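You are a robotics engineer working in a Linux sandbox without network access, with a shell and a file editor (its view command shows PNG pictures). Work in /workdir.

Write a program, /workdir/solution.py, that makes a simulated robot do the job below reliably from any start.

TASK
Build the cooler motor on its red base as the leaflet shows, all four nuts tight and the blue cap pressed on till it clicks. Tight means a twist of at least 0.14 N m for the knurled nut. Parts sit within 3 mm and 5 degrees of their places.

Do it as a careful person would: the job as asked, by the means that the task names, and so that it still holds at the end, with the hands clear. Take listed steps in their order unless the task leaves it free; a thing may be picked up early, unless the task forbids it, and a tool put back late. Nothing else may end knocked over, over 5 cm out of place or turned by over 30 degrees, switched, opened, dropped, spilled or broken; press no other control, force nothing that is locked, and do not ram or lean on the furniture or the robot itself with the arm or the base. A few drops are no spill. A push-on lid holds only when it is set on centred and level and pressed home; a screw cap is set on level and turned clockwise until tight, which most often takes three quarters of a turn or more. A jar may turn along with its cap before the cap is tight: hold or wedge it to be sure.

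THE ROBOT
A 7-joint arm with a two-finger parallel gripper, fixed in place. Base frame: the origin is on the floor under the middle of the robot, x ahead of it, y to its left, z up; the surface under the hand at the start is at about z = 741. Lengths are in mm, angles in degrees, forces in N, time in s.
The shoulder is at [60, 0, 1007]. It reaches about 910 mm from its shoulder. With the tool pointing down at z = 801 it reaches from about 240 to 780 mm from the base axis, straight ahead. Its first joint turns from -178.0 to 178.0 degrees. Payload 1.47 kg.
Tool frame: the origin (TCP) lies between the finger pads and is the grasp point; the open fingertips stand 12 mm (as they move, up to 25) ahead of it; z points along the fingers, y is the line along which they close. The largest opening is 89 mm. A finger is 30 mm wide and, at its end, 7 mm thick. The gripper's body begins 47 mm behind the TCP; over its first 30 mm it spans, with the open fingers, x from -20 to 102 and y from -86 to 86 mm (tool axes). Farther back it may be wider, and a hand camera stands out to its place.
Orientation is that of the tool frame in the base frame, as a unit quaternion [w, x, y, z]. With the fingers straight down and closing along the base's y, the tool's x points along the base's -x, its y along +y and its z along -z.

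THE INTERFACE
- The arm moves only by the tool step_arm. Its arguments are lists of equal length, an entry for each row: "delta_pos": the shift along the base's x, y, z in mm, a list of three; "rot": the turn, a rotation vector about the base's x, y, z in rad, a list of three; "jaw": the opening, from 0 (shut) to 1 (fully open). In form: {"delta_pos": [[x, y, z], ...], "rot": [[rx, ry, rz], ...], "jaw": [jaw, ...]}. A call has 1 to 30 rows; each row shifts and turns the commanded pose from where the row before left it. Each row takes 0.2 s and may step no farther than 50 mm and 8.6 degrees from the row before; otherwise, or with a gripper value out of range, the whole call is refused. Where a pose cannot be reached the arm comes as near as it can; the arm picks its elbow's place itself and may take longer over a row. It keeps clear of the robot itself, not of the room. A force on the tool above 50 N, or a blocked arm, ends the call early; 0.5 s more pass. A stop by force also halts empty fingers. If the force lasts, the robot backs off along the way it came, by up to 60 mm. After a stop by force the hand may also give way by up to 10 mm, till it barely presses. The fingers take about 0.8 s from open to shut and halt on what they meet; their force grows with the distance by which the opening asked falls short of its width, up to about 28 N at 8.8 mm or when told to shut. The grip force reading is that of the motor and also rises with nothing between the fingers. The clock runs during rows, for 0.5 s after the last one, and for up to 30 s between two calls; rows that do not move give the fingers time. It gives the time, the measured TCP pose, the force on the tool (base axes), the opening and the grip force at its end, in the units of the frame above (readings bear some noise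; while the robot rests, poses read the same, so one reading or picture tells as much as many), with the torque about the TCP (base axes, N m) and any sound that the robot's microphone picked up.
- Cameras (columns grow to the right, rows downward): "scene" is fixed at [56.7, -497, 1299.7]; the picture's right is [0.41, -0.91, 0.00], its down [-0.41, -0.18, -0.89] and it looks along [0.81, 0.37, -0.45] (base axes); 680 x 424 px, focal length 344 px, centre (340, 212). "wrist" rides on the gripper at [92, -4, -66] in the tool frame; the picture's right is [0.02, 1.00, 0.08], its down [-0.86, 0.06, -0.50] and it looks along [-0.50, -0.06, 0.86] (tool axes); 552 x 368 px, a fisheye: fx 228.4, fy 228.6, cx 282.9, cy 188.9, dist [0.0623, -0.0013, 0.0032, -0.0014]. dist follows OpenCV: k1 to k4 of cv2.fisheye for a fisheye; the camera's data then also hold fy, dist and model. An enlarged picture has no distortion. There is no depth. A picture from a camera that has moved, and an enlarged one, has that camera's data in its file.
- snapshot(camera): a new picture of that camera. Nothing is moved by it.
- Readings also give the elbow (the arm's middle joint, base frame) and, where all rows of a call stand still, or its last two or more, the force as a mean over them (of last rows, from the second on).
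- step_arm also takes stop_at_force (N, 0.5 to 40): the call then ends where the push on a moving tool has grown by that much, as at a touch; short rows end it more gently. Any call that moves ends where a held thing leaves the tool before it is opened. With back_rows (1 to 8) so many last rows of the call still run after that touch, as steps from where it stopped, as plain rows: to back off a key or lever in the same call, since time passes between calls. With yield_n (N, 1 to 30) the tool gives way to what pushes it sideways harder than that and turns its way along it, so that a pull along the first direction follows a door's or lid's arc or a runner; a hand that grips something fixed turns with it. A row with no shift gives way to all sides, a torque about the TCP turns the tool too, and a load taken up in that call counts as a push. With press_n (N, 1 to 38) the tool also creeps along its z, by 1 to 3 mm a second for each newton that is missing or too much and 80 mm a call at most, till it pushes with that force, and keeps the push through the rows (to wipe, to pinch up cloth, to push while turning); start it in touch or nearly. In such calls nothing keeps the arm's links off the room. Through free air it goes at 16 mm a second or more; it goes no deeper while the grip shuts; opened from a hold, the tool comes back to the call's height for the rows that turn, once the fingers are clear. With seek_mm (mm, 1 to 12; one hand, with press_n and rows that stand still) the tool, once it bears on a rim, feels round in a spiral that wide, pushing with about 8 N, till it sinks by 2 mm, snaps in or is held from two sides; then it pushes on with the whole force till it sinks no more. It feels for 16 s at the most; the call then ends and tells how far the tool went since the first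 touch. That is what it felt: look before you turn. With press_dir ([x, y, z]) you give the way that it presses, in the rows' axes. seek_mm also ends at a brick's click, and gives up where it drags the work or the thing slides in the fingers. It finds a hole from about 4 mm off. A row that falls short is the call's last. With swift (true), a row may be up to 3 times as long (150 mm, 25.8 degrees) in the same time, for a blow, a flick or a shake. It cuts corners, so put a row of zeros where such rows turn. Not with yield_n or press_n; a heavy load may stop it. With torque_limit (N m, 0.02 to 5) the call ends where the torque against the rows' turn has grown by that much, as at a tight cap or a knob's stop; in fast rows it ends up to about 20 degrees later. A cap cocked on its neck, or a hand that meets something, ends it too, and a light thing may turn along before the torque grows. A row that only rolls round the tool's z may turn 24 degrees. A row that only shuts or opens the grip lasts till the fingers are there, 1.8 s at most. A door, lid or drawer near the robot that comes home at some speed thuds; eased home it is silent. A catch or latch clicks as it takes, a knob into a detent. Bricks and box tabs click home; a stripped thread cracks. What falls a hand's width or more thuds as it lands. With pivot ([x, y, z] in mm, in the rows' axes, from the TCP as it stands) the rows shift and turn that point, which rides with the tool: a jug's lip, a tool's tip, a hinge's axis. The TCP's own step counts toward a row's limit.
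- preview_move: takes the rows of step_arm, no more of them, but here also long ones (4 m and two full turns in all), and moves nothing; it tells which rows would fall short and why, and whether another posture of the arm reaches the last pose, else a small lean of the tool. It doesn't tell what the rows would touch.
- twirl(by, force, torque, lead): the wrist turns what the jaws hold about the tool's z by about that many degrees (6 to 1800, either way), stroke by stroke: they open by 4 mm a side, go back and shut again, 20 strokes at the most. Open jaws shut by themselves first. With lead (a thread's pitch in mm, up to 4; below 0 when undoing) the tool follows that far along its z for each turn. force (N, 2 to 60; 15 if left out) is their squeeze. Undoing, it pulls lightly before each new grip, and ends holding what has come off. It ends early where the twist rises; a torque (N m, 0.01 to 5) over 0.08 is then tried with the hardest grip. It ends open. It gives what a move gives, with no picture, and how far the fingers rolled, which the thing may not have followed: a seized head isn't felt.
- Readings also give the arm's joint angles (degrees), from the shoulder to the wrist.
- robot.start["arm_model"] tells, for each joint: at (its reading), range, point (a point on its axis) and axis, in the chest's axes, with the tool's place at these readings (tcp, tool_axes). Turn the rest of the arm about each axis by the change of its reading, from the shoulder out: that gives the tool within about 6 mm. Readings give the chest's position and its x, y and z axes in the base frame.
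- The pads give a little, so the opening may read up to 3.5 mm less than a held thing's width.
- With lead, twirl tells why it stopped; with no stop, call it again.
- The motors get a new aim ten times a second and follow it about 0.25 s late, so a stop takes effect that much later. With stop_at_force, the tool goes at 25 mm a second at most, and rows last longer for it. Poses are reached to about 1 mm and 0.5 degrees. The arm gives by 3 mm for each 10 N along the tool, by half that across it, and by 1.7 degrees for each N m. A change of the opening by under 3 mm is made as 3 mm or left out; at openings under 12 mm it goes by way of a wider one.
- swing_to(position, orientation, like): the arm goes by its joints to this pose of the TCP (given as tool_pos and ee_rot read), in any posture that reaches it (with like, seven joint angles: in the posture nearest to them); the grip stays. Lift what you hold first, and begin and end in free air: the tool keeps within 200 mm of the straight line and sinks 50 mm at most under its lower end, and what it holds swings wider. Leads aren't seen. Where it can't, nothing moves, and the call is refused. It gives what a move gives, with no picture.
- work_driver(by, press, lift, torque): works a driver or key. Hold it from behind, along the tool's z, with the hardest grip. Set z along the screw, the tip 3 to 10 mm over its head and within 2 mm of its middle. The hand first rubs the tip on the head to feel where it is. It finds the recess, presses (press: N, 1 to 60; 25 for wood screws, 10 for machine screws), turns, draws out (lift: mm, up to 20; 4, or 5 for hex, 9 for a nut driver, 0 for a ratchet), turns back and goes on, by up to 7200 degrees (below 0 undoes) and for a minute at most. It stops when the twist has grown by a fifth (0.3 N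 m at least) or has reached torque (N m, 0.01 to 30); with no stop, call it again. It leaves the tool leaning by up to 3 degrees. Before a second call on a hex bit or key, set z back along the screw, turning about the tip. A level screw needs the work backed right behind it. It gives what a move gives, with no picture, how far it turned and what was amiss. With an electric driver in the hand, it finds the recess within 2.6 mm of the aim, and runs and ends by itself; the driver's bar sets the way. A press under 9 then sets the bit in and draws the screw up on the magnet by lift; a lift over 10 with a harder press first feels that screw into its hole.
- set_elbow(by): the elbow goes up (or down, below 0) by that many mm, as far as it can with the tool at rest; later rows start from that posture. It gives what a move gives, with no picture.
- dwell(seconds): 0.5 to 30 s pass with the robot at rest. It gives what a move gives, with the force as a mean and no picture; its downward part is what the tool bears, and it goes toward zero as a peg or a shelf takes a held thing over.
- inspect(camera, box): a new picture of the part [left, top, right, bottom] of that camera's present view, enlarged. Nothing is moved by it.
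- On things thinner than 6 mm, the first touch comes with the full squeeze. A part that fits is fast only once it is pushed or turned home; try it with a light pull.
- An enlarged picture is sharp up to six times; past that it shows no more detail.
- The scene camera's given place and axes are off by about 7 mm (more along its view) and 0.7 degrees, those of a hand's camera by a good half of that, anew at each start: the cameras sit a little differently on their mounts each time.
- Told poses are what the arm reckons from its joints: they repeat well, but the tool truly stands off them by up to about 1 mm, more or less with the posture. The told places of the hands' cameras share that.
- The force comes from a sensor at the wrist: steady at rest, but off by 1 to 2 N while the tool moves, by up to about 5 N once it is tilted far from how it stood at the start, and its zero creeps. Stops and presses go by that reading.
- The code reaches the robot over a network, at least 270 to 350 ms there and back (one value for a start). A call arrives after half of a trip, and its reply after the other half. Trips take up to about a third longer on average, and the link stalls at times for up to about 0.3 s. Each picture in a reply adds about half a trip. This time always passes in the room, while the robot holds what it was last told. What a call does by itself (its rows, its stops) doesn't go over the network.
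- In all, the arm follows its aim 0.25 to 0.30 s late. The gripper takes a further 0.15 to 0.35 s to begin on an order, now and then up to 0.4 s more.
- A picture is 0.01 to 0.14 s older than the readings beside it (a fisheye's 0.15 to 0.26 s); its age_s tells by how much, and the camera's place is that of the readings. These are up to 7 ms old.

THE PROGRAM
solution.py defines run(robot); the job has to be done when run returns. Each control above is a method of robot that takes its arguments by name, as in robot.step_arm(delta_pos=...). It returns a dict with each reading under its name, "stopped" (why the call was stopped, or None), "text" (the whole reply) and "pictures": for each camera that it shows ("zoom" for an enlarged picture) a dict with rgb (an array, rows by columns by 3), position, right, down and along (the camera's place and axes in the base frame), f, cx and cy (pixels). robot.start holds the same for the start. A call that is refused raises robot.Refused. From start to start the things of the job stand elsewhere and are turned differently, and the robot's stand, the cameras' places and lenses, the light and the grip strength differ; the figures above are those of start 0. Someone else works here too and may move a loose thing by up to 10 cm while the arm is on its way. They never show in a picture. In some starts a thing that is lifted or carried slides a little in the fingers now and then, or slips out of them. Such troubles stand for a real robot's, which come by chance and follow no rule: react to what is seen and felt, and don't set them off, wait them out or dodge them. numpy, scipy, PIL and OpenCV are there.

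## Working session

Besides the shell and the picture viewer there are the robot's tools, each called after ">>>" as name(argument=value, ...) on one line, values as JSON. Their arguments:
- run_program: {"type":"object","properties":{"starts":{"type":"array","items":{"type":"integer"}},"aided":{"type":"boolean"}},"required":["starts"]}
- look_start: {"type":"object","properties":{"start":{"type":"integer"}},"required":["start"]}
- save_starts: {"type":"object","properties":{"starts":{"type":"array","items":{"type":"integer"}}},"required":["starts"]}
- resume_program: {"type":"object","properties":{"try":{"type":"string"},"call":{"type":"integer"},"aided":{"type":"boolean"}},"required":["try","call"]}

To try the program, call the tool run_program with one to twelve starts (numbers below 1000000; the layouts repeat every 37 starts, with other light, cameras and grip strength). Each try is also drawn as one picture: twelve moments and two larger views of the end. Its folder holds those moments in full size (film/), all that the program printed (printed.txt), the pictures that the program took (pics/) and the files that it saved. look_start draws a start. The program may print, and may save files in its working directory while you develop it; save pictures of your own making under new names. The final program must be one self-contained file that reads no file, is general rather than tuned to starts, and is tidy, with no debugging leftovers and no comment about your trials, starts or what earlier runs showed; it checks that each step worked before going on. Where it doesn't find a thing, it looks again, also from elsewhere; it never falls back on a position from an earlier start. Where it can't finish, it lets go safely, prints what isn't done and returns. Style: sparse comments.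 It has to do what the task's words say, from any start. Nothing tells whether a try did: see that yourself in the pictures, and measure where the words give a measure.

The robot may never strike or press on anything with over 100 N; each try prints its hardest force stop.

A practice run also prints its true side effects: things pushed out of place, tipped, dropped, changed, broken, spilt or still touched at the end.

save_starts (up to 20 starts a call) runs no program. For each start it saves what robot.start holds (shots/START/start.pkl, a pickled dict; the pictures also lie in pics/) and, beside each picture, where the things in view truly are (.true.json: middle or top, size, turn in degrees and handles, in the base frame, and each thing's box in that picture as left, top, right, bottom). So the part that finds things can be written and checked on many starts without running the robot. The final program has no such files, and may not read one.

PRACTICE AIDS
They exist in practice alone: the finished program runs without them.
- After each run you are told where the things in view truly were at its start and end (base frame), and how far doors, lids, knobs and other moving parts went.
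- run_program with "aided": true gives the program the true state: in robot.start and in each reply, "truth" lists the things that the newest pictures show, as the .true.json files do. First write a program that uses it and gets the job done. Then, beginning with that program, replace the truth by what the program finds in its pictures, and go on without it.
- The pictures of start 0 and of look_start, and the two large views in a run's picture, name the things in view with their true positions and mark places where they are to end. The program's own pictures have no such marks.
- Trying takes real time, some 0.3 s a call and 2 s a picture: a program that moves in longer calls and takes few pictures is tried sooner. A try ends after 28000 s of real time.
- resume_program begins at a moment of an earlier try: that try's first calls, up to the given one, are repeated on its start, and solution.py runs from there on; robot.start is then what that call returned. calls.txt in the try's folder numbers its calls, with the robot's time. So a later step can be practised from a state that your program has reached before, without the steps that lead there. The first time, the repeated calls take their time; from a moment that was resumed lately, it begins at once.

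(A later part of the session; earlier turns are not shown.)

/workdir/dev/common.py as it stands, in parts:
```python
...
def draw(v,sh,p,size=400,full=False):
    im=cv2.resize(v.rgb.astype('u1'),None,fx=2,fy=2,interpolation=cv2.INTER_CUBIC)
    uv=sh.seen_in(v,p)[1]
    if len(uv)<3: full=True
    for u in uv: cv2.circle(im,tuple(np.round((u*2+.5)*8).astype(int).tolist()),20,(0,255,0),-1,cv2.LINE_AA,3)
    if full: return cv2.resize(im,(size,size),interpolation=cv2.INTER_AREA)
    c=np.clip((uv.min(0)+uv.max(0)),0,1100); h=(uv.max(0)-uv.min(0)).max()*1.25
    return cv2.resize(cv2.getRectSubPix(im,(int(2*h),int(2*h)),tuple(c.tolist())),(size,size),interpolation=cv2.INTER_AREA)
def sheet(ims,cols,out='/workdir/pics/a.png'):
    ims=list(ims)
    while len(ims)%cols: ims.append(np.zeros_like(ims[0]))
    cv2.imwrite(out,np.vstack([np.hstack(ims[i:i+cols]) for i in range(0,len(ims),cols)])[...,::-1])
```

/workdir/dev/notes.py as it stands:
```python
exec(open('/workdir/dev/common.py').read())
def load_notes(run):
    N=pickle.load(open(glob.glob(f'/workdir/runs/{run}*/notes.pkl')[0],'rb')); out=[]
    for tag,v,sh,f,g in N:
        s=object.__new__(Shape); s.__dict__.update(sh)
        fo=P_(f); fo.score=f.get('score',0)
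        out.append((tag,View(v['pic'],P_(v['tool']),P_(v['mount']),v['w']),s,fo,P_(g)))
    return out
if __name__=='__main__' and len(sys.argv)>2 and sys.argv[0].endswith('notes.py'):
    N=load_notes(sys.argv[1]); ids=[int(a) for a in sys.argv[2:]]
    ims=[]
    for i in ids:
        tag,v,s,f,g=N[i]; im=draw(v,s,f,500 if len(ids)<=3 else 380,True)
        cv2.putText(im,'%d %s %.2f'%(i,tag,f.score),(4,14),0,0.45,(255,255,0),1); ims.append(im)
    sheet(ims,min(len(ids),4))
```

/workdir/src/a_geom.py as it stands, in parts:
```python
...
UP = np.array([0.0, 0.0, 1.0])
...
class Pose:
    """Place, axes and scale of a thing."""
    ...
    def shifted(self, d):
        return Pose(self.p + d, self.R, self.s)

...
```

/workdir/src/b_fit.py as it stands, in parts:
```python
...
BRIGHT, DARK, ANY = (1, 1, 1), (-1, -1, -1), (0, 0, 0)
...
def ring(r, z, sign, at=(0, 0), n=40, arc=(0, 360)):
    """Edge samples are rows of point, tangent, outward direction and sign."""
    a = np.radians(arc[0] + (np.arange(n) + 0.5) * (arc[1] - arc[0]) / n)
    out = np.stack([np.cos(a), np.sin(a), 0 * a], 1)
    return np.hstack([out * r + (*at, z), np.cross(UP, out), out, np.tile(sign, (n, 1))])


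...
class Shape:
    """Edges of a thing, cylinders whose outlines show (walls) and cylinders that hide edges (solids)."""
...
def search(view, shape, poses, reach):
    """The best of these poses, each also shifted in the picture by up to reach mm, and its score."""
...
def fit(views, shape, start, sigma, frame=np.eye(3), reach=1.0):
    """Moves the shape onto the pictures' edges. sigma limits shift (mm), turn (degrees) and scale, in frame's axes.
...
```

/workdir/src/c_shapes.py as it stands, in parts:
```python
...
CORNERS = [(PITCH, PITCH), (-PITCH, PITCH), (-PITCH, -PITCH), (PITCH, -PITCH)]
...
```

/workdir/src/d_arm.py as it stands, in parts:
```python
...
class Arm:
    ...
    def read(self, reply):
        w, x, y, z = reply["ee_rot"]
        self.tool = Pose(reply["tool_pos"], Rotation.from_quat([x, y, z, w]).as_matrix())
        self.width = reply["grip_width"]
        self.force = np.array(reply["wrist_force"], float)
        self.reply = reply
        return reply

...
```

```bash
cd /workdir && grep -v "spot spacer\|hand spacer\|held\|# *[0-9]* base" runs/011_start0/log.txt | cut -c1-200 | head -150
```

```text
[2 323s 236r] ===== stator None
[2 323s 236r] pick stator [ 532.08 -166.54  740.9 ] 12.594 -3.196 0
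[6 330s 241r]   #0 spot stator score 0.11 share 1.00 d(tool) [ 4.83 -1.48  0.05] rot [-0.02  0.02 -5.04]
[24 353s 262r] pick stator [ 538.97 -217.28  740.9 ] 12.469 -3.175 0
[28 365s 269r]   #1 spot stator score 0.78 share 1.00 d(tool) [-0.55  0.51  0.46] rot [-0.   -0.   -0.01]
[31 370s 272r]   #2 spot stator score 0.66 share 1.00 d(tool) [ 0.06 -0.03 -0.07] rot [-0.    0.   -0.02]
[32 373s 274r] grip 81.5 27.8 [ 0.7 -0.1  0.4] [-0.09 -0.03  0.13]
[33 373s 276r]   #3 hand stator score 0.55 share 0.91 d(tool) [ 0.4  -0.02 -0.6 ] rot [ 0.01 -0.51  0.02]
[35 376s 279r]   #4 hand stator score 0.53 share 0.91 d(tool) [ 0.32 -0.17 -0.56] rot [-0.   -0.51  0.07]
[40 384s 289r]   #6 hand stator score 0.53 share 0.91 d(tool) [ 0.63 -0.03 -0.65] rot [ 0.01 -0.35  0.07]
[43 394s 299r] down False level [ 0.42  0.   27.24] [-1.5  0.   0.3] None
[46 399s 306r]   #7 fitted stator score 0.33 share 1.00 d(tool) [-0.01 -0.01 -0.63] rot [ 0.   -0.    0.16]
[47 401s 307r] ===== rotor None
[47 401s 307r] pick rotor [ 522.21 -324.25  740.9 ] 13.0 -35.05 0
[51 408s 312r]   #8 spot rotor score 0.71 share 1.00 d(tool) [-0.1   0.15  0.04] rot [ 0.   -0.   -0.01]
[54 414s 316r]   #9 spot rotor score 0.41 share 1.00 d(tool) [ 1.86 -0.21 -1.25] rot [ 0.   -0.   -0.01]
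[55 416s 317r] grip 11.2 27.9 [-1.  -0.3  1.2] [-0.18 -0.37  0.48]
[56 416s 318r]   #10 hand rotor score 0.52 share 0.92 d(tool) [ 0.4   0.24 -0.06] rot [-0.06 -0.24  0.  ]
[58 419s 322r]   #11 hand rotor score 0.63 share 0.92 d(tool) [0.66 0.13 0.66] rot [-0.01  0.37  0.  ]
[63 427s 334r]   #13 hand rotor score 0.73 share 0.92 d(tool) [-1.05  0.34  1.29] rot [-0.05  0.2   0.  ]
[66 435s 346r] down True level [ 1.41 -0.25 27.21] [-0.7  0.  -1.7] None
[69 439s 352r]   #14 fitted rotor score 0.58 share 1.00 d(tool) [ 0.    0.07 -8.26] rot [-0. -0.  0.]
[70 441s 353r] ===== upper spacer 3
[70 441s 354r] pick spacer [573.41 112.84 750.61] 4.114 12.396 0
[78 455s 364r] grip 12.8 27.5 [-0.5  0.1  0.9] [0.06 0.17 0.3 ]
[86 466s 378r]   #20 stud score 0.86 share 1.00 d(tool) [-0.37 -0.26  0.  ] rot [-0. -0.  0.]
[90 476s 392r] down False level [ 0.41 -0.16 57.27] [-1.6  0.   4. ] None
[93 480s 418r]   #22 fitted upper spacer score 0.62 share 1.00 d(tool) [ 0.29  0.01 -0.6 ] rot [-0. -0. -0.]
[94 482s 419r] ===== upper spacer 0
[94 482s 420r] pick spacer [600.99 108.69 750.61] 4.114 11.36 0
[102 496s 430r] grip 12.4 27.7 [-1.  -0.1  0.2] [ 0.03 -0.02  0.37]
[110 507s 443r]   #28 stud score 0.85 share 1.00 d(tool) [-0.21  0.04  0.  ] rot [ 0. -0. -0.]
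[114 517s 454r] down False level [ 0.39 -0.36 57.38] [-1.1 -0.1  2.6] None
[117 521s 469r]   #30 fitted upper spacer score 0.65 share 1.00 d(tool) [ 0.21  0.2  -0.59] rot [ 0. -0. -0.]
[118 523s 470r] ===== upper spacer 2
[118 523s 470r] pick spacer [575.55 204.05 750.61] 3.614 1.594 0
[126 537s 478r] grip 12.1 27.6 [-0.7 -0.1  0.4] [0.03 0.03 0.03]
[134 548s 491r]   #36 stud score 0.83 share 1.00 d(tool) [ 0.34 -0.21 -0.  ] rot [ 0. -0. -0.]
[138 558s 504r] down False level [ 0.19  0.06 57.11] [-1.8  0.4  3.9] None
[141 562s 511r]   #38 fitted upper spacer score 0.56 share 1.00 d(tool) [ 0.01 -0.23 -0.68] rot [-0.  0. -0.]
[142 564s 512r] ===== upper spacer 1
[142 564s 512r] pick spacer [600.22 197.1  750.61] 4.114 20.045 0
[150 578s 520r] grip 11.5 27.6 [-0.9  0.3  0.3] [-0.05 -0.11 -0.16]
[158 589s 533r]   #44 stud score 0.84 share 1.00 d(tool) [ 0.27  0.1  -0.  ] rot [ 0.  0. -0.]
[162 599s 555r] down False level [ 0.81 -0.05 57.53] [-1.1 -2.2  4.2] None
[165 604s 565r]   #46 fitted upper spacer score 0.54 share 1.00 d(tool) [ 0.01 -0.08 -0.11] rot [ 0. -0. -0.]
[166 606s 566r] ===== bracket None
[166 606s 566r] pick bracket [ 673.38 -198.    740.9 ] 12.612 -33.43 0
[171 614s 570r]   #47 spot bracket score 0.81 share 1.00 d(tool) [0.49 0.36 0.19] rot [-0.   -0.    0.01]
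[174 619s 573r]   #48 spot bracket score 0.76 share 0.88 d(tool) [ 0.03 -0.05 -0.09] rot [ 0.    0.   -0.03]
[175 621s 575r] grip 40.9 27.8 [-0.7  0.   0.3] [-0.09  0.23  0.26]
[176 621s 576r]   #49 hand bracket score 0.68 share 0.68 d(tool) [ 0.02 -0.03  0.14] rot [ 0.   -0.21  0.11]
[178 624s 579r]   #50 hand bracket score 0.64 share 0.68 d(tool) [ 0.15 -0.06  0.06] rot [ 0.01 -0.34  0.1 ]
[183 632s 586r]   #52 shaft score 0.24 share 1.00 d(tool) [-0.63  1.05  0.  ] rot [ 0.  0. -0.]
[184 632s 587r]   #53 hand bracket score 0.70 share 0.68 d(tool) [ 0.13 -0.05  0.07] rot [ 0.01 -0.36  0.05]
[187 640s 592r] entry False [ 0.2  -0.37 -8.45] [-1.   0.1 -1. ]
[189 645s 600r] down False level [ 0.75 -0.63 83.74] [-2.2 -0.3  3. ] None
[192 649s 616r]   #54 fitted bracket score 0.44 share 1.00 d(tool) [0.01 0.18 0.33] rot [ 0.   -0.    0.17]
[193 651s 617r] ===== upper bearing None
[193 651s 617r] pick bearing [785.14 108.79 740.9 ] -4.683 38.533 12
[197 658s 622r]   #55 spot bearing score 0.82 share 1.00 d(tool) [-0.22  0.34 -0.15] rot [-0.  0.  0.]
[200 663s 624r]   #56 spot bearing score 0.66 share 1.00 d(tool) [-0.29  0.12  0.35] rot [-0.    0.    0.02]
[201 665s 626r] grip 30.8 28.3 [-1.   0.2  0.9] [0.02 0.28 0.27]
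[202 665s 626r]   #57 hand bearing score 0.82 share 0.96 d(tool) [ 0.4  -0.01 -0.09] rot [ 0.05 -0.09 -0.  ]
[204 668s 630r]   #58 hand bearing score 0.82 share 0.96 d(tool) [ 0.41 -0.01 -0.1 ] rot [ 0.04 -0.09  0.  ]
[208 679s 640r] set down [614.26 320.   740.9 ] [ 0.8  -0.03  0.07] [20.6, 41.6, 10.7, 95.7, -12.8, 31.8, 7.9]
[210 682s 642r] pick bearing [615.04 319.85 740.9 ] 13.0 29.953 0
[214 689s 646r]   #59 spot bearing score 0.81 share 1.00 d(tool) [-0.48 -0.42 -0.06] rot [-0. -0. -0.]
[217 693s 649r]   #60 spot bearing score 0.66 share 1.00 d(tool) [-0.31  0.08  0.56] rot [0.   0.   0.04]
[218 696s 650r] grip 30.8 28.3 [-0.5 -0.4  0.2] [-0.04  0.01  0.24]
[219 696s 651r]   #61 hand bearing score 0.77 share 0.96 d(tool) [ 0.66 -0.04 -0.39] rot [ 0.08 -0.12 -0.  ]
[221 698s 654r]   #62 hand bearing score 0.76 share 0.96 d(tool) [ 0.67 -0.04 -0.4 ] rot [ 0.08 -0.13 -0.  ]
[226 707s 662r]   #64 shaft score 0.31 share 1.00 d(tool) [-3.32  0.39  0.  ] rot [ 0. -0. -0.]
[227 707s 663r]   #65 hand bearing score 0.76 share 0.96 d(tool) [ 0.68 -0.05 -0.4 ] rot [ 0.09 -0.08 -0.  ]
[230 715s 686r] entry True [ 1.22 -0.36  2.42] [-0.1 -0.2  0.4]
[230 715s 686r] down True level [ -2.06  -0.83 148.39] [-0.1 -0.2  0.4] None
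[233 719s 696r]   #66 fitted upper bearing score 0.10 share 1.00 d(tool) [-0.19 -0.01 -6.48] rot [-0.  0. -0.]
[234 721s 696r] ===== nut 3
[234 721s 697r] pick nut [714.72 128.02 740.9 ] 13.0 11.064 0
[238 728s 701r]   #67 spot nut score 0.94 share 1.00 d(tool) [ 0.34  0.55 -0.27] rot [-0. -0. -0.]
[241 732s 704r]   #68 spot nut score 0.80 share 1.00 d(tool) [-0.3   0.12  0.57] rot [0.   0.   0.05]
[242 734s 705r] grip 18.0 27.9 [-0.7  0.1  0.3] [0.23 0.09 0.23]
[243 734s 706r]   #69 hand nut score 0.89 share 0.89 d(tool) [ 0.28 -0.06 -0.12] rot [ 0.03 -0.07  0.  ]
[245 737s 710r]   #70 hand nut score 0.87 share 0.89 d(tool) [ 0.25 -0.06 -0.09] rot [ 0.03 -0.08  0.  ]
[250 744s 719r]   #72 stud score 0.92 share 1.00 d(tool) [-0.51 -0.15 -0.  ] rot [-0. -0. -0.]
[251 744s 720r]   #73 hand nut score 0.80 share 0.89 d(tool) [ 0.2  -0.06 -0.04] rot [ 0.01 -0.02  0.  ]
[254 752s 728r] down False level [ 0.4  -0.31 96.37] [-0.8 -0.3  0.1] None
[255 830s 1227r] twirl [ 2.13 -2.15 97.66] time: 830.5
tool_pos: [632.4, -67.0, 869.7]
ee_rot: [0.002, 0.241, 0.971, 0.006]
wrist_force: [-0.5, -0.1, 0.6]
mean force: [-0.7, -0.07, 0.4]
torque: [0.01, -0.07, 0.02]
grip_width: 48.4
grasp_force: 0.0
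joint angles: [41.2, 43.5, -62.1, 96.9, 42.5, 65.9, 175.0]
elbow: [256.0, 110.0, 1202.9]
chest position: [0.1, 0.1, 1007.1]
chest axes: [[1.0, 0.0, 0.0], [0.0, 1.0, 0.0], [0.0, 0.0, 1.0]]
fingers rolled: 758.0
strokes: 8
[256 893s 1608r] twirl [-3.66  0.64 95.88] time: 893.2
tool_pos: [626.6, -64.2, 867.9]
ee_rot: [0.001, 0.224, 0.975, 0.006]
wrist_force: [-0.7, -0.2, 0.1]
mean force: [-1.05, -0.24, 0.52]
torque: [0.02, -0.11, 0.02]
grip_width: 28.1
grasp_force: 0.0
joint angles: [39.7, 39.4, -57.8, 99.0, 37.9, 62.9, 175.5]
elbow: [248.0, 98.2, 1216.0]
chest position: [0.1, 0.1, 1007.1]
chest axes: [[1.0, 0.0, 0.0], [0.0, 1.0, 0.0], [0.0, 0.0, 1.0]]
fingers rolled: 710.0
strokes: 6
[257 945s 1876r] twirl [-3.86  0.21 99.14] time: 945.1
tool_pos: [627.1, -64.5, 871.2]
ee_rot: [0.0, 0.99, -0.144, -0.001]
wrist_force: [-0.7, -0.4, 0.3]
mean force: [-0.83, -0.15, 0.14]
torque: [0.05, -0.11, 0.01]
grip_width: 0.0
grasp_force: 22.9
joint angles: [6.6, 25.5, -15.1, 100.3, 7.8, 55.4, 4.9]
elbow: [231.9, 5.9, 1250.0]
chest position: [0.1, 0.1, 1007.1]
chest axes: [[1.0, 0.0, 0.0], [0.0, 1.0, 0.0], [0.0, 0.0, 1.0]]
fingers rolled: 350.0
strokes: 3
stopped: the grip shut on nothing
[260 949s 1879r]   #74 fitted nut score 0.47 share 1.00 d(tool) [-0.13  0.29 -6.66] rot [-0. -0. -0.]
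[261 951s 1880r] ===== nut 0
[261 951s 1881r] pick nut [689.69  57.05 740.9 ] 13.0 5.177 0
[265 958s 1886r]   #75 spot nut score 0.94 share 1.00 d(tool) [ 0.45  0.13 -0.32] rot [0. 0. 0.]
[268 963s 1889r]   #76 spot nut score 0.91 share 1.00 d(tool) [-0.28  0.04  0.48] rot [0.   0.   0.03]
[269 965s 1890r] grip 19.3 27.6 [-0.8 -0.2  0.2] [ 0.27 -0.2   0.07]
[270 965s 1891r]   #77 hand nut score 0.93 share 1.00 d(tool) [ 0.2  -0.08  0.03] rot [-0.01 -0.01 -0.  ]
[272 968s 1894r]   #78 hand nut score 0.91 share 1.00 d(tool) [ 0.17 -0.08  0.06] rot [-0.01 -0.01 -0.  ]
[277 976s 1902r]   #80 stud score 0.92 share 1.00 d(tool) [-0.43  0.05  0.  ] rot [ 0. -0. -0.]
[278 976s 1903r]   #81 hand nut score 0.90 share 1.00 d(tool) [ 0.21 -0.08  0.03] rot [-0.01  0.01 -0.  ]
[281 984s 1920r] down True level [ 0.14  0.22 95.06] [-1.   0.4  0.4] None
[282 1030s 2390r] twirl [ -0.19  -0.07 130.47] time: 1029.9
tool_pos: [628.8, -0.3, 902.7]
ee_rot: [0.002, 0.936, -0.352, -0.004]
wrist_force: [0.2, 0.9, 2.2]
torque: [-0.05, -0.08, 0.01]
grip_width: 89.6
grasp_force: 0.4
joint angles: [14.1, 23.3, -16.5, 98.0, 7.3, 60.2, 36.4]
elbow: [221.2, 25.0, 1256.0]
```

View /workdir/runs/011_start0/film.png

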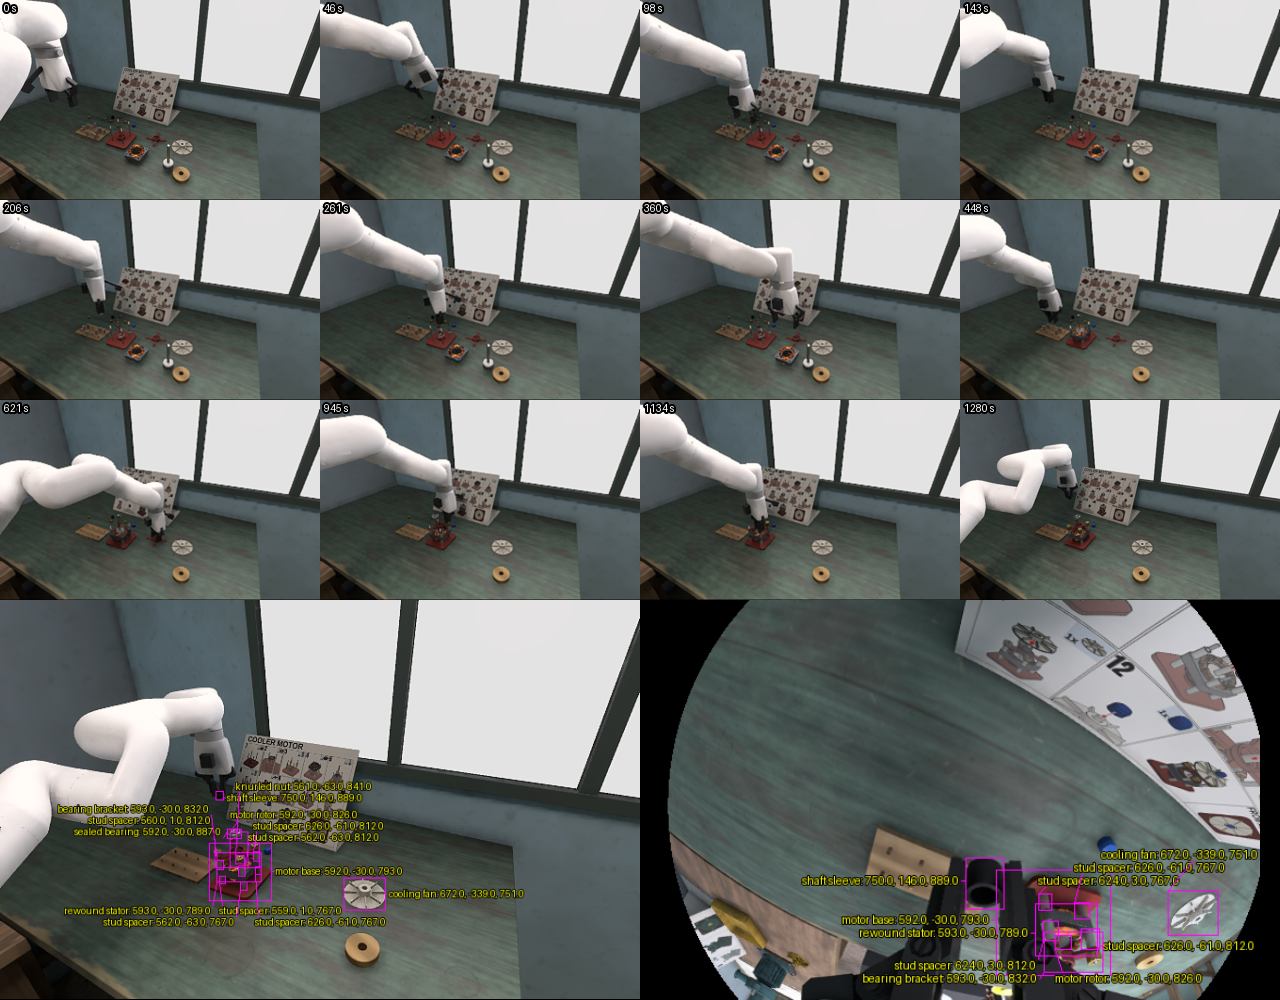

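```bash
cd /workdir; grep -v "spot spacer\|hand spacer\|held\|# *[0-9]* base\|^chest\|^elbow\|^ee_rot\|^mean\|^grasp\|hand nut\|spot nut" runs/011_start0/log.txt | cut -c1-200 | tail -n +122 | head -90; python3 dev/notes.py 011 9 13 14 52 64 66 7 54
```

```text
strokes: 3
[285 1034s 2412r]   #82 fitted nut score 0.18 share 1.00 d(tool) [-0.15  0.28  0.17] rot [-0. -0. -0.]
[286 1036s 2413r] ===== nut 2
[286 1036s 2413r] pick nut [691.78 287.98 740.9 ] 13.0 24.505 0
[294 1050s 2423r] grip 19.3 27.9 [-1.3  0.   0.2] [0.24 0.32 0.12]
[302 1061s 2439r]   #88 stud score 0.88 share 1.00 d(tool) [ 0.25 -0.15 -0.  ] rot [ 0. -0. -0.]
[306 1069s 2454r] down False level [ 0.29  0.17 95.54] [ 0.2  0.9 -1.1] None
[307 1134s 3004r] twirl [ 0.42 -0.13 99.6 ] time: 1133.8
tool_pos: [561.6, -63.0, 870.7]
wrist_force: [-1.7, -0.6, 3.1]
torque: [0.07, -0.24, 0.02]
grip_width: 29.2
joint angles: [2.0, 13.1, -10.0, 117.6, 4.2, 49.0, 18.2]
fingers rolled: 456.0
strokes: 7
[308 1164s 3226r] twirl [ -0.17  -0.44 100.78] time: 1163.9
tool_pos: [561.4, -63.0, 871.9]
wrist_force: [-1.3, -0.3, 0.0]
torque: [0.03, -0.17, 0.02]
grip_width: 0.0
joint angles: [6.1, 13.3, -14.1, 117.5, 5.1, 49.4, 68.3]
fingers rolled: 270.0
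strokes: 3
stopped: the grip shut on nothing
[311 1168s 3257r]   #90 fitted nut score 0.65 share 1.00 d(tool) [ 0.23  0.41 -5.13] rot [-0. -0. -0.]
[312 1170s 3258r] ===== nut 1
[312 1170s 3259r] pick nut [741.1   43.11 740.9 ] 12.5 23.621 0
[320 1186s 3270r] grip 19.3 27.5 [-0.9 -0.5  0.3] [ 0.01 -0.38 -0.37]
[328 1196s 3285r]   #96 stud score 0.84 share 1.00 d(tool) [ 0.27  0.13 -0.  ] rot [-0. -0.  0.]
[332 1204s 3297r] down False level [ 0.02 -0.1  95.89] [-0.8 -0.1  0.1] None
[333 1255s 3668r] twirl [ -0.35  -0.38 100.04] time: 1254.7
tool_pos: [560.0, 1.4, 872.8]
wrist_force: [-0.8, -0.1, 1.6]
torque: [0.0, -0.07, 0.01]
grip_width: 0.0
joint angles: [0.6, 11.9, -0.3, 118.7, -0.5, 49.1, -2.8]
fingers rolled: 503.0
strokes: 5
stopped: the grip shut on nothing
[336 1259s 3679r]   #98 fitted nut score 0.94 share 1.00 d(tool) [ 0.21 -0.19 -5.58] rot [-0. -0.  0.]
[337 1261s 3679r] ===== sleeve None
[337 1261s 3680r] pick sleeve [750.98 146.88 740.9 ] 12.75 22.001 0
[341 1268s 3685r]   #99 spot sleeve score 0.56 share 1.00 d(tool) [ 1.62  0.26 -2.39] rot [ 0.    0.   -0.02]
[344 1272s 3688r]   #100 spot sleeve score 0.52 share 1.00 d(tool) [ 0.28 -0.    0.99] rot [ 0.    0.   -0.03]
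[345 1274s 3690r] grip 18.4 27.7 [-0.9 -0.3 -0.1] [0.3  0.26 0.11]
[346 1274s 3691r]   #101 hand sleeve score 0.62 share 0.79 d(tool) [-0.17 -0.16 -0.08] rot [-0.06 -0.46  0.  ]
[348 1277s 3695r]   #102 hand sleeve score 0.65 share 0.79 d(tool) [-0.88 -0.13  0.41] rot [-0.14 -0.77 -0.  ]
[349 1280s 3697r] Traceback (most recent call last):
  File "solution.py", line 1106, in run
    job.fit_part(name,k)
    ~~~~~~~~~~~~^^^^^^^^
  File "solution.py", line 1017, in fit_part
    ~~~~~~~~~~~^^^^^^^^^^^^^^^^^^^^^^^^^^^^^^^^^^^^^^^^^^^^^^^^^^^^^^^^^^^^^^^^^^^^^^^^^^^^
  File "solution.py", line 769, in travel
    arm.rise(high)
    ~~~~~~~~^^^^^^
  File "solution.py", line 485, in rise
    self.go(at_height(self.aim.p, z), step=step)
    ~~~~~~~^^^^^^^^^^^^^^^^^^^^^^^^^^^^^^^^^^^^^
  File "solution.py", line 476, in go
    raise Trouble(f"the arm stopped on its way: {reply['stopped'] or 'out of reach'}")
<run_path>.Trouble: the arm stopped on its way: out of reach
```

View /workdir/pics/a.png

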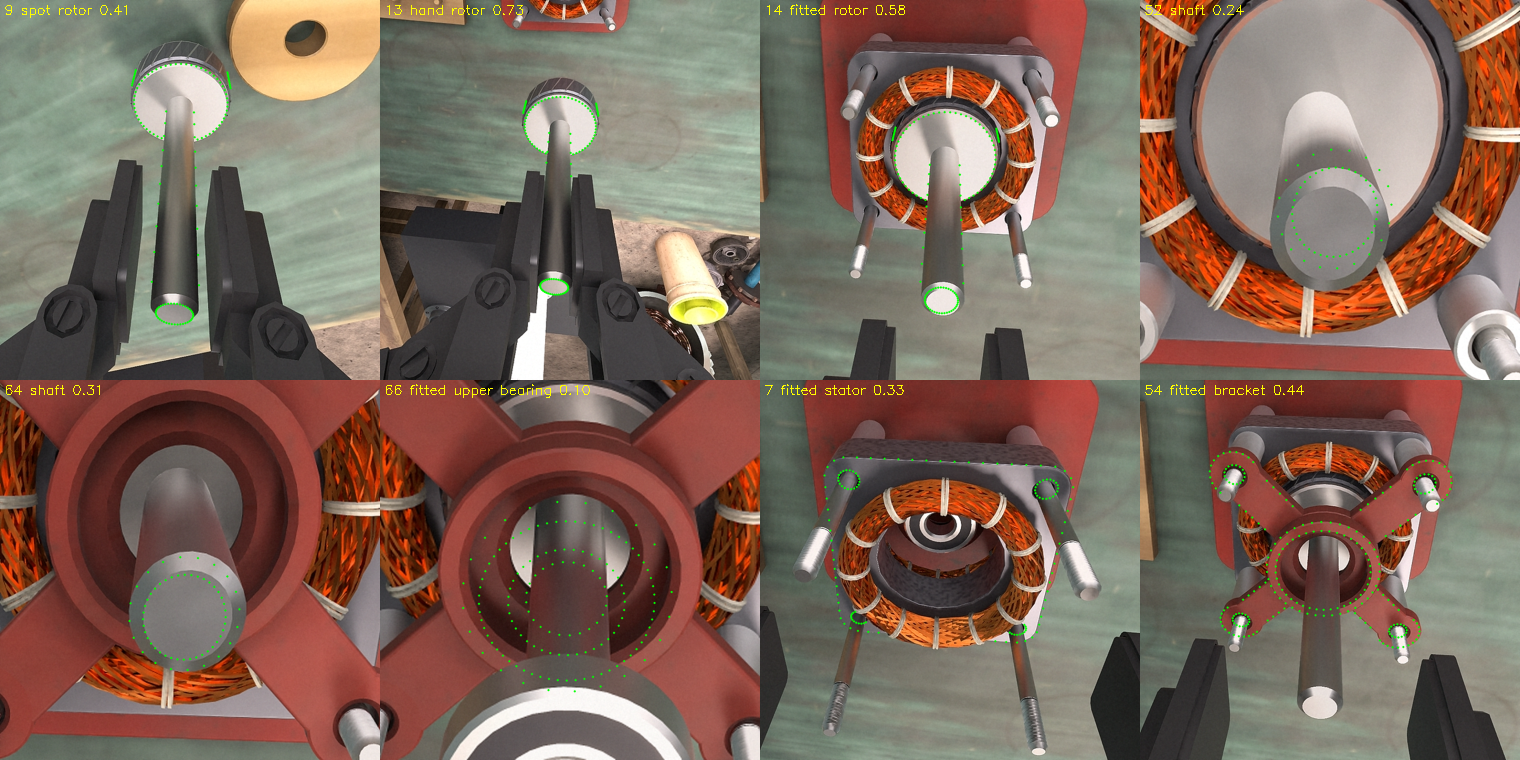

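```bash
cd /workdir && grep -n "dwell" runs/011_start0/calls.txt | tail -16; cat > dev/t1.py <<'EOF'
exec(open('/workdir/dev/notes.py').read())
N=load_notes('011')
def tri(ids,sh,pose,sig=[3,3,3,0,0,0,0.05],reach=1.0):
    f=fit([N[i][1] for i in ids],sh,pose,sig,reach=reach); f=fit([N[i][1] for i in ids],sh,f,sig,reach=reach/2); return f
s=1.011
p=N[8][3]
f=tri([8,9],Shape([ring(4.33,0,ANY)]),Pose(p([0,0,128]),s=s)); print('tip',f.p,(f.p[2]-740.9)/s,f.s/s*4.33,f.score)
f=tri([8,9],Shape([ring(20.2,0,BRIGHT,n=60)]),Pose(p([0,0,40.6]),s=s)); print('drum',f.p,(f.p[2]-740.9)/s,f.s/s*20.2,f.score)
sh=Shape([ring(4.33,0,ANY),ring(5.85,-1.5,ANY)],solids=[(0,0,4.33,-9,0)])
ims=[]
for i in (52,64):
    g=N[i][4].shifted(2.2*UP)
    sc,f=search(N[i][1],sh,[g],8); f=tri([i],sh,f,[3,3,0,0,0,0,0.05],0.5); print(sc,f.p,f.s,f.score); ims.append(draw(N[i][1],sh,f))
for i in (99,100,102,98,90,3): ims.append(draw(N[i][1],N[i][2],N[i][3]))
sheet(ims,4)
EOF
python3 dev/t1.py
```

```text
115:115 226.4 s dwell
139:139 275.5 s dwell
163:163 320.9 s dwell
165:165 322.6 s dwell
210:210 401.1 s dwell
233:233 440.9 s dwell
257:257 481.7 s dwell
281:281 523.1 s dwell
305:305 564.2 s dwell
329:329 605.7 s dwell
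356:356 651.2 s dwell
397:397 720.6 s dwell
424:424 951.1 s dwell
449:449 1036.0 s dwell
475:475 1170.0 s dwell
500:500 1260.6 s dwell
tip [ 522.16 -324.41  870.53] 128.22228023427473 4.291126315392621 0.7507234674940022
drum [ 522.35 -324.34  782.33] 40.978578644746044 20.162773809981758 0.649657501749681
0.9101993441581726 [595.28 -34.39 890.75] 1.0552780057991784 0.869401137686102
0.9277256727218628 [594.94 -34.47 890.75] 1.0560894265158913 0.8908785622495466
```

View /workdir/pics/a.png

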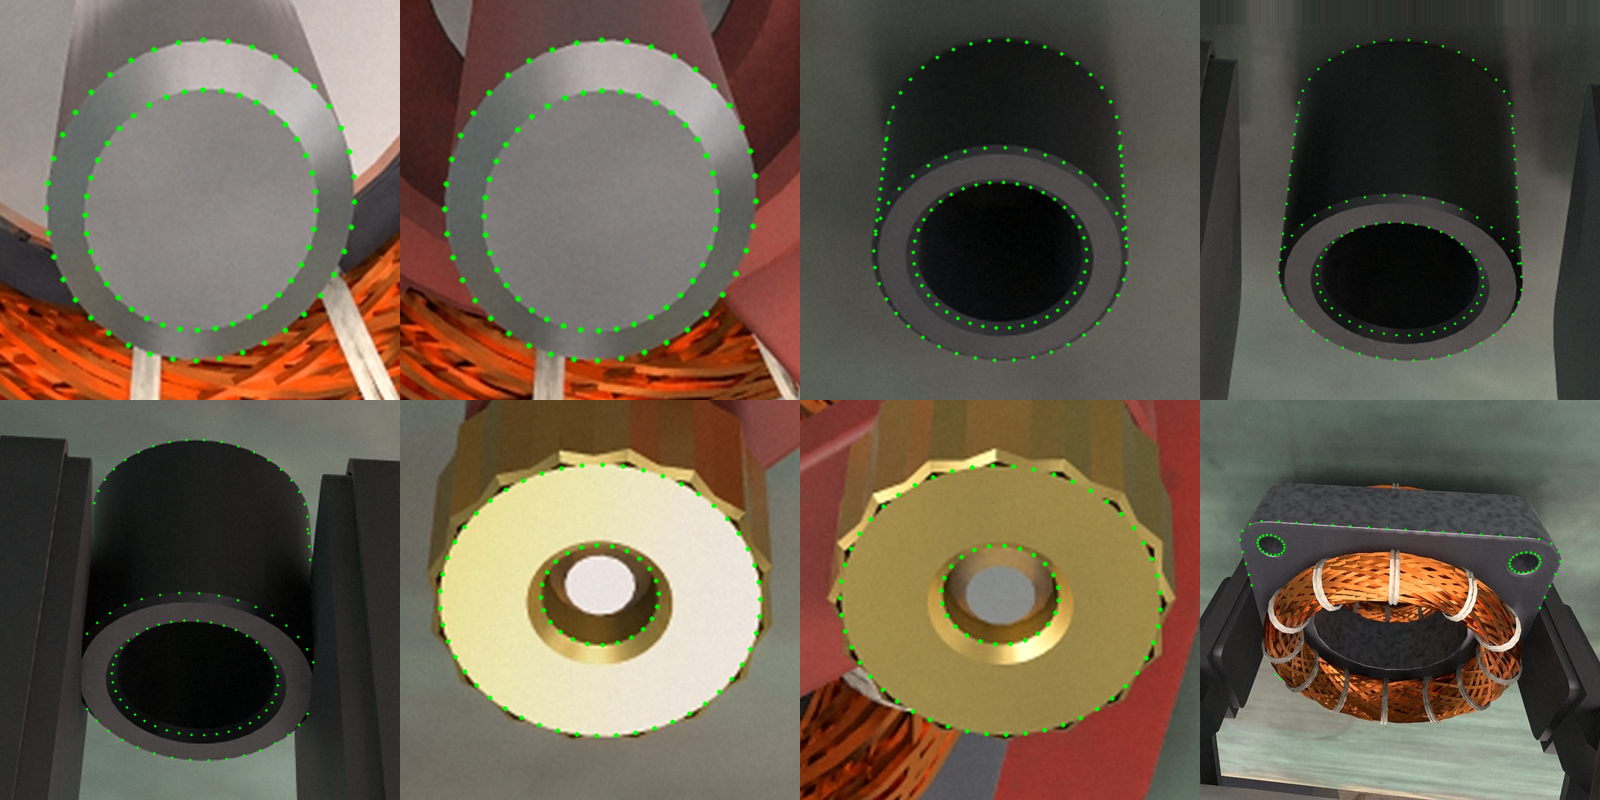

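```bash
cd /workdir && cat > dev/t1.py <<'EOF'
exec(open('/workdir/dev/notes.py').read())
N=load_notes('011')
def tri(ids,sh,pose,sig=[3,3,3,0,0,0,0.05],reach=.3):
    f=fit([N[i][1] for i in ids],sh,pose,sig,reach=reach); f=fit([N[i][1] for i in ids],sh,f,sig,reach=reach/2); return f
s=1.011
def rr(ids,r,z,sg,at=(0,0),sol=()):
    p=N[ids[-1]][3]
    f=tri(ids,Shape([ring(r,0,sg)],solids=sol),Pose(p([*at,z]),s=s)); print(r,z,'->',f.p,'z %.2f r %.2f score %.2f'%((f.p[2]-740.9)/s,f.s/s*r,f.score))
rr([99,100],6.3,16.75,DARK); rr([99,100],6.85,17.3,DARK); rr([99,100],8.7,17.3,BRIGHT); rr([99,100],9.2,0.3,DARK,sol=[(0,0,9.2,-.3,16)])
print('stator')
for c in CORNERS: rr([1,2],3.55,29,DARK,c)
print('bearing')
rr([59,60],12.95,9.75,DARK);rr([59,60],8.6,9.75,BRIGHT);rr([59,60],6.0,8.3,DARK)
print('nut'); rr([67,68],8.8,11.85,BRIGHT); rr([67,68],3.25,11,DARK); rr([67,68],4,11.85,ANY)
sheet([draw(N[i][1],N[i][2],N[i][3],500) for i in (1,2,7,54,22,60)],3)
EOF
python3 dev/t1.py
```

```text
6.3 16.75 -> [751.19 146.63 757.41] z 16.33 r 6.09 score 0.93
6.85 17.3 -> [751.15 146.61 758.17] z 17.08 r 6.87 score 0.88
8.7 17.3 -> [753.02 147.41 759.83] z 18.72 r 8.72 score 0.49
9.2 0.3 -> [753.39 147.57 743.27] z 2.35 r 9.19 score 0.54
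stator
3.55 29 -> [ 508.83 -184.03  770.62] z 29.39 r 3.51 score 0.49
3.55 29 -> [ 504.49 -248.16  769.9 ] z 28.68 r 3.57 score 0.46
3.55 29 -> [ 569.03 -251.61  770.1 ] z 28.88 r 3.55 score 0.88
3.55 29 -> [ 572.61 -187.25  770.03] z 28.81 r 3.44 score 0.89
bearing
12.95 9.75 -> [614.07 319.72 750.11] z 9.11 r 13.00 score 0.83
8.6 9.75 -> [614.02 319.71 750.06] z 9.06 r 8.69 score 0.83
6.0 8.3 -> [614.18 319.62 749.04] z 8.05 r 5.97 score 0.72
nut
8.8 11.85 -> [714.76 127.3  752.44] z 11.41 r 8.87 score 0.83
3.25 11 -> [714.87 127.33 751.74] z 10.72 r 3.23 score 0.74
4 11.85 -> [714.73 127.3  752.42] z 11.39 r 4.03 score 0.83
```

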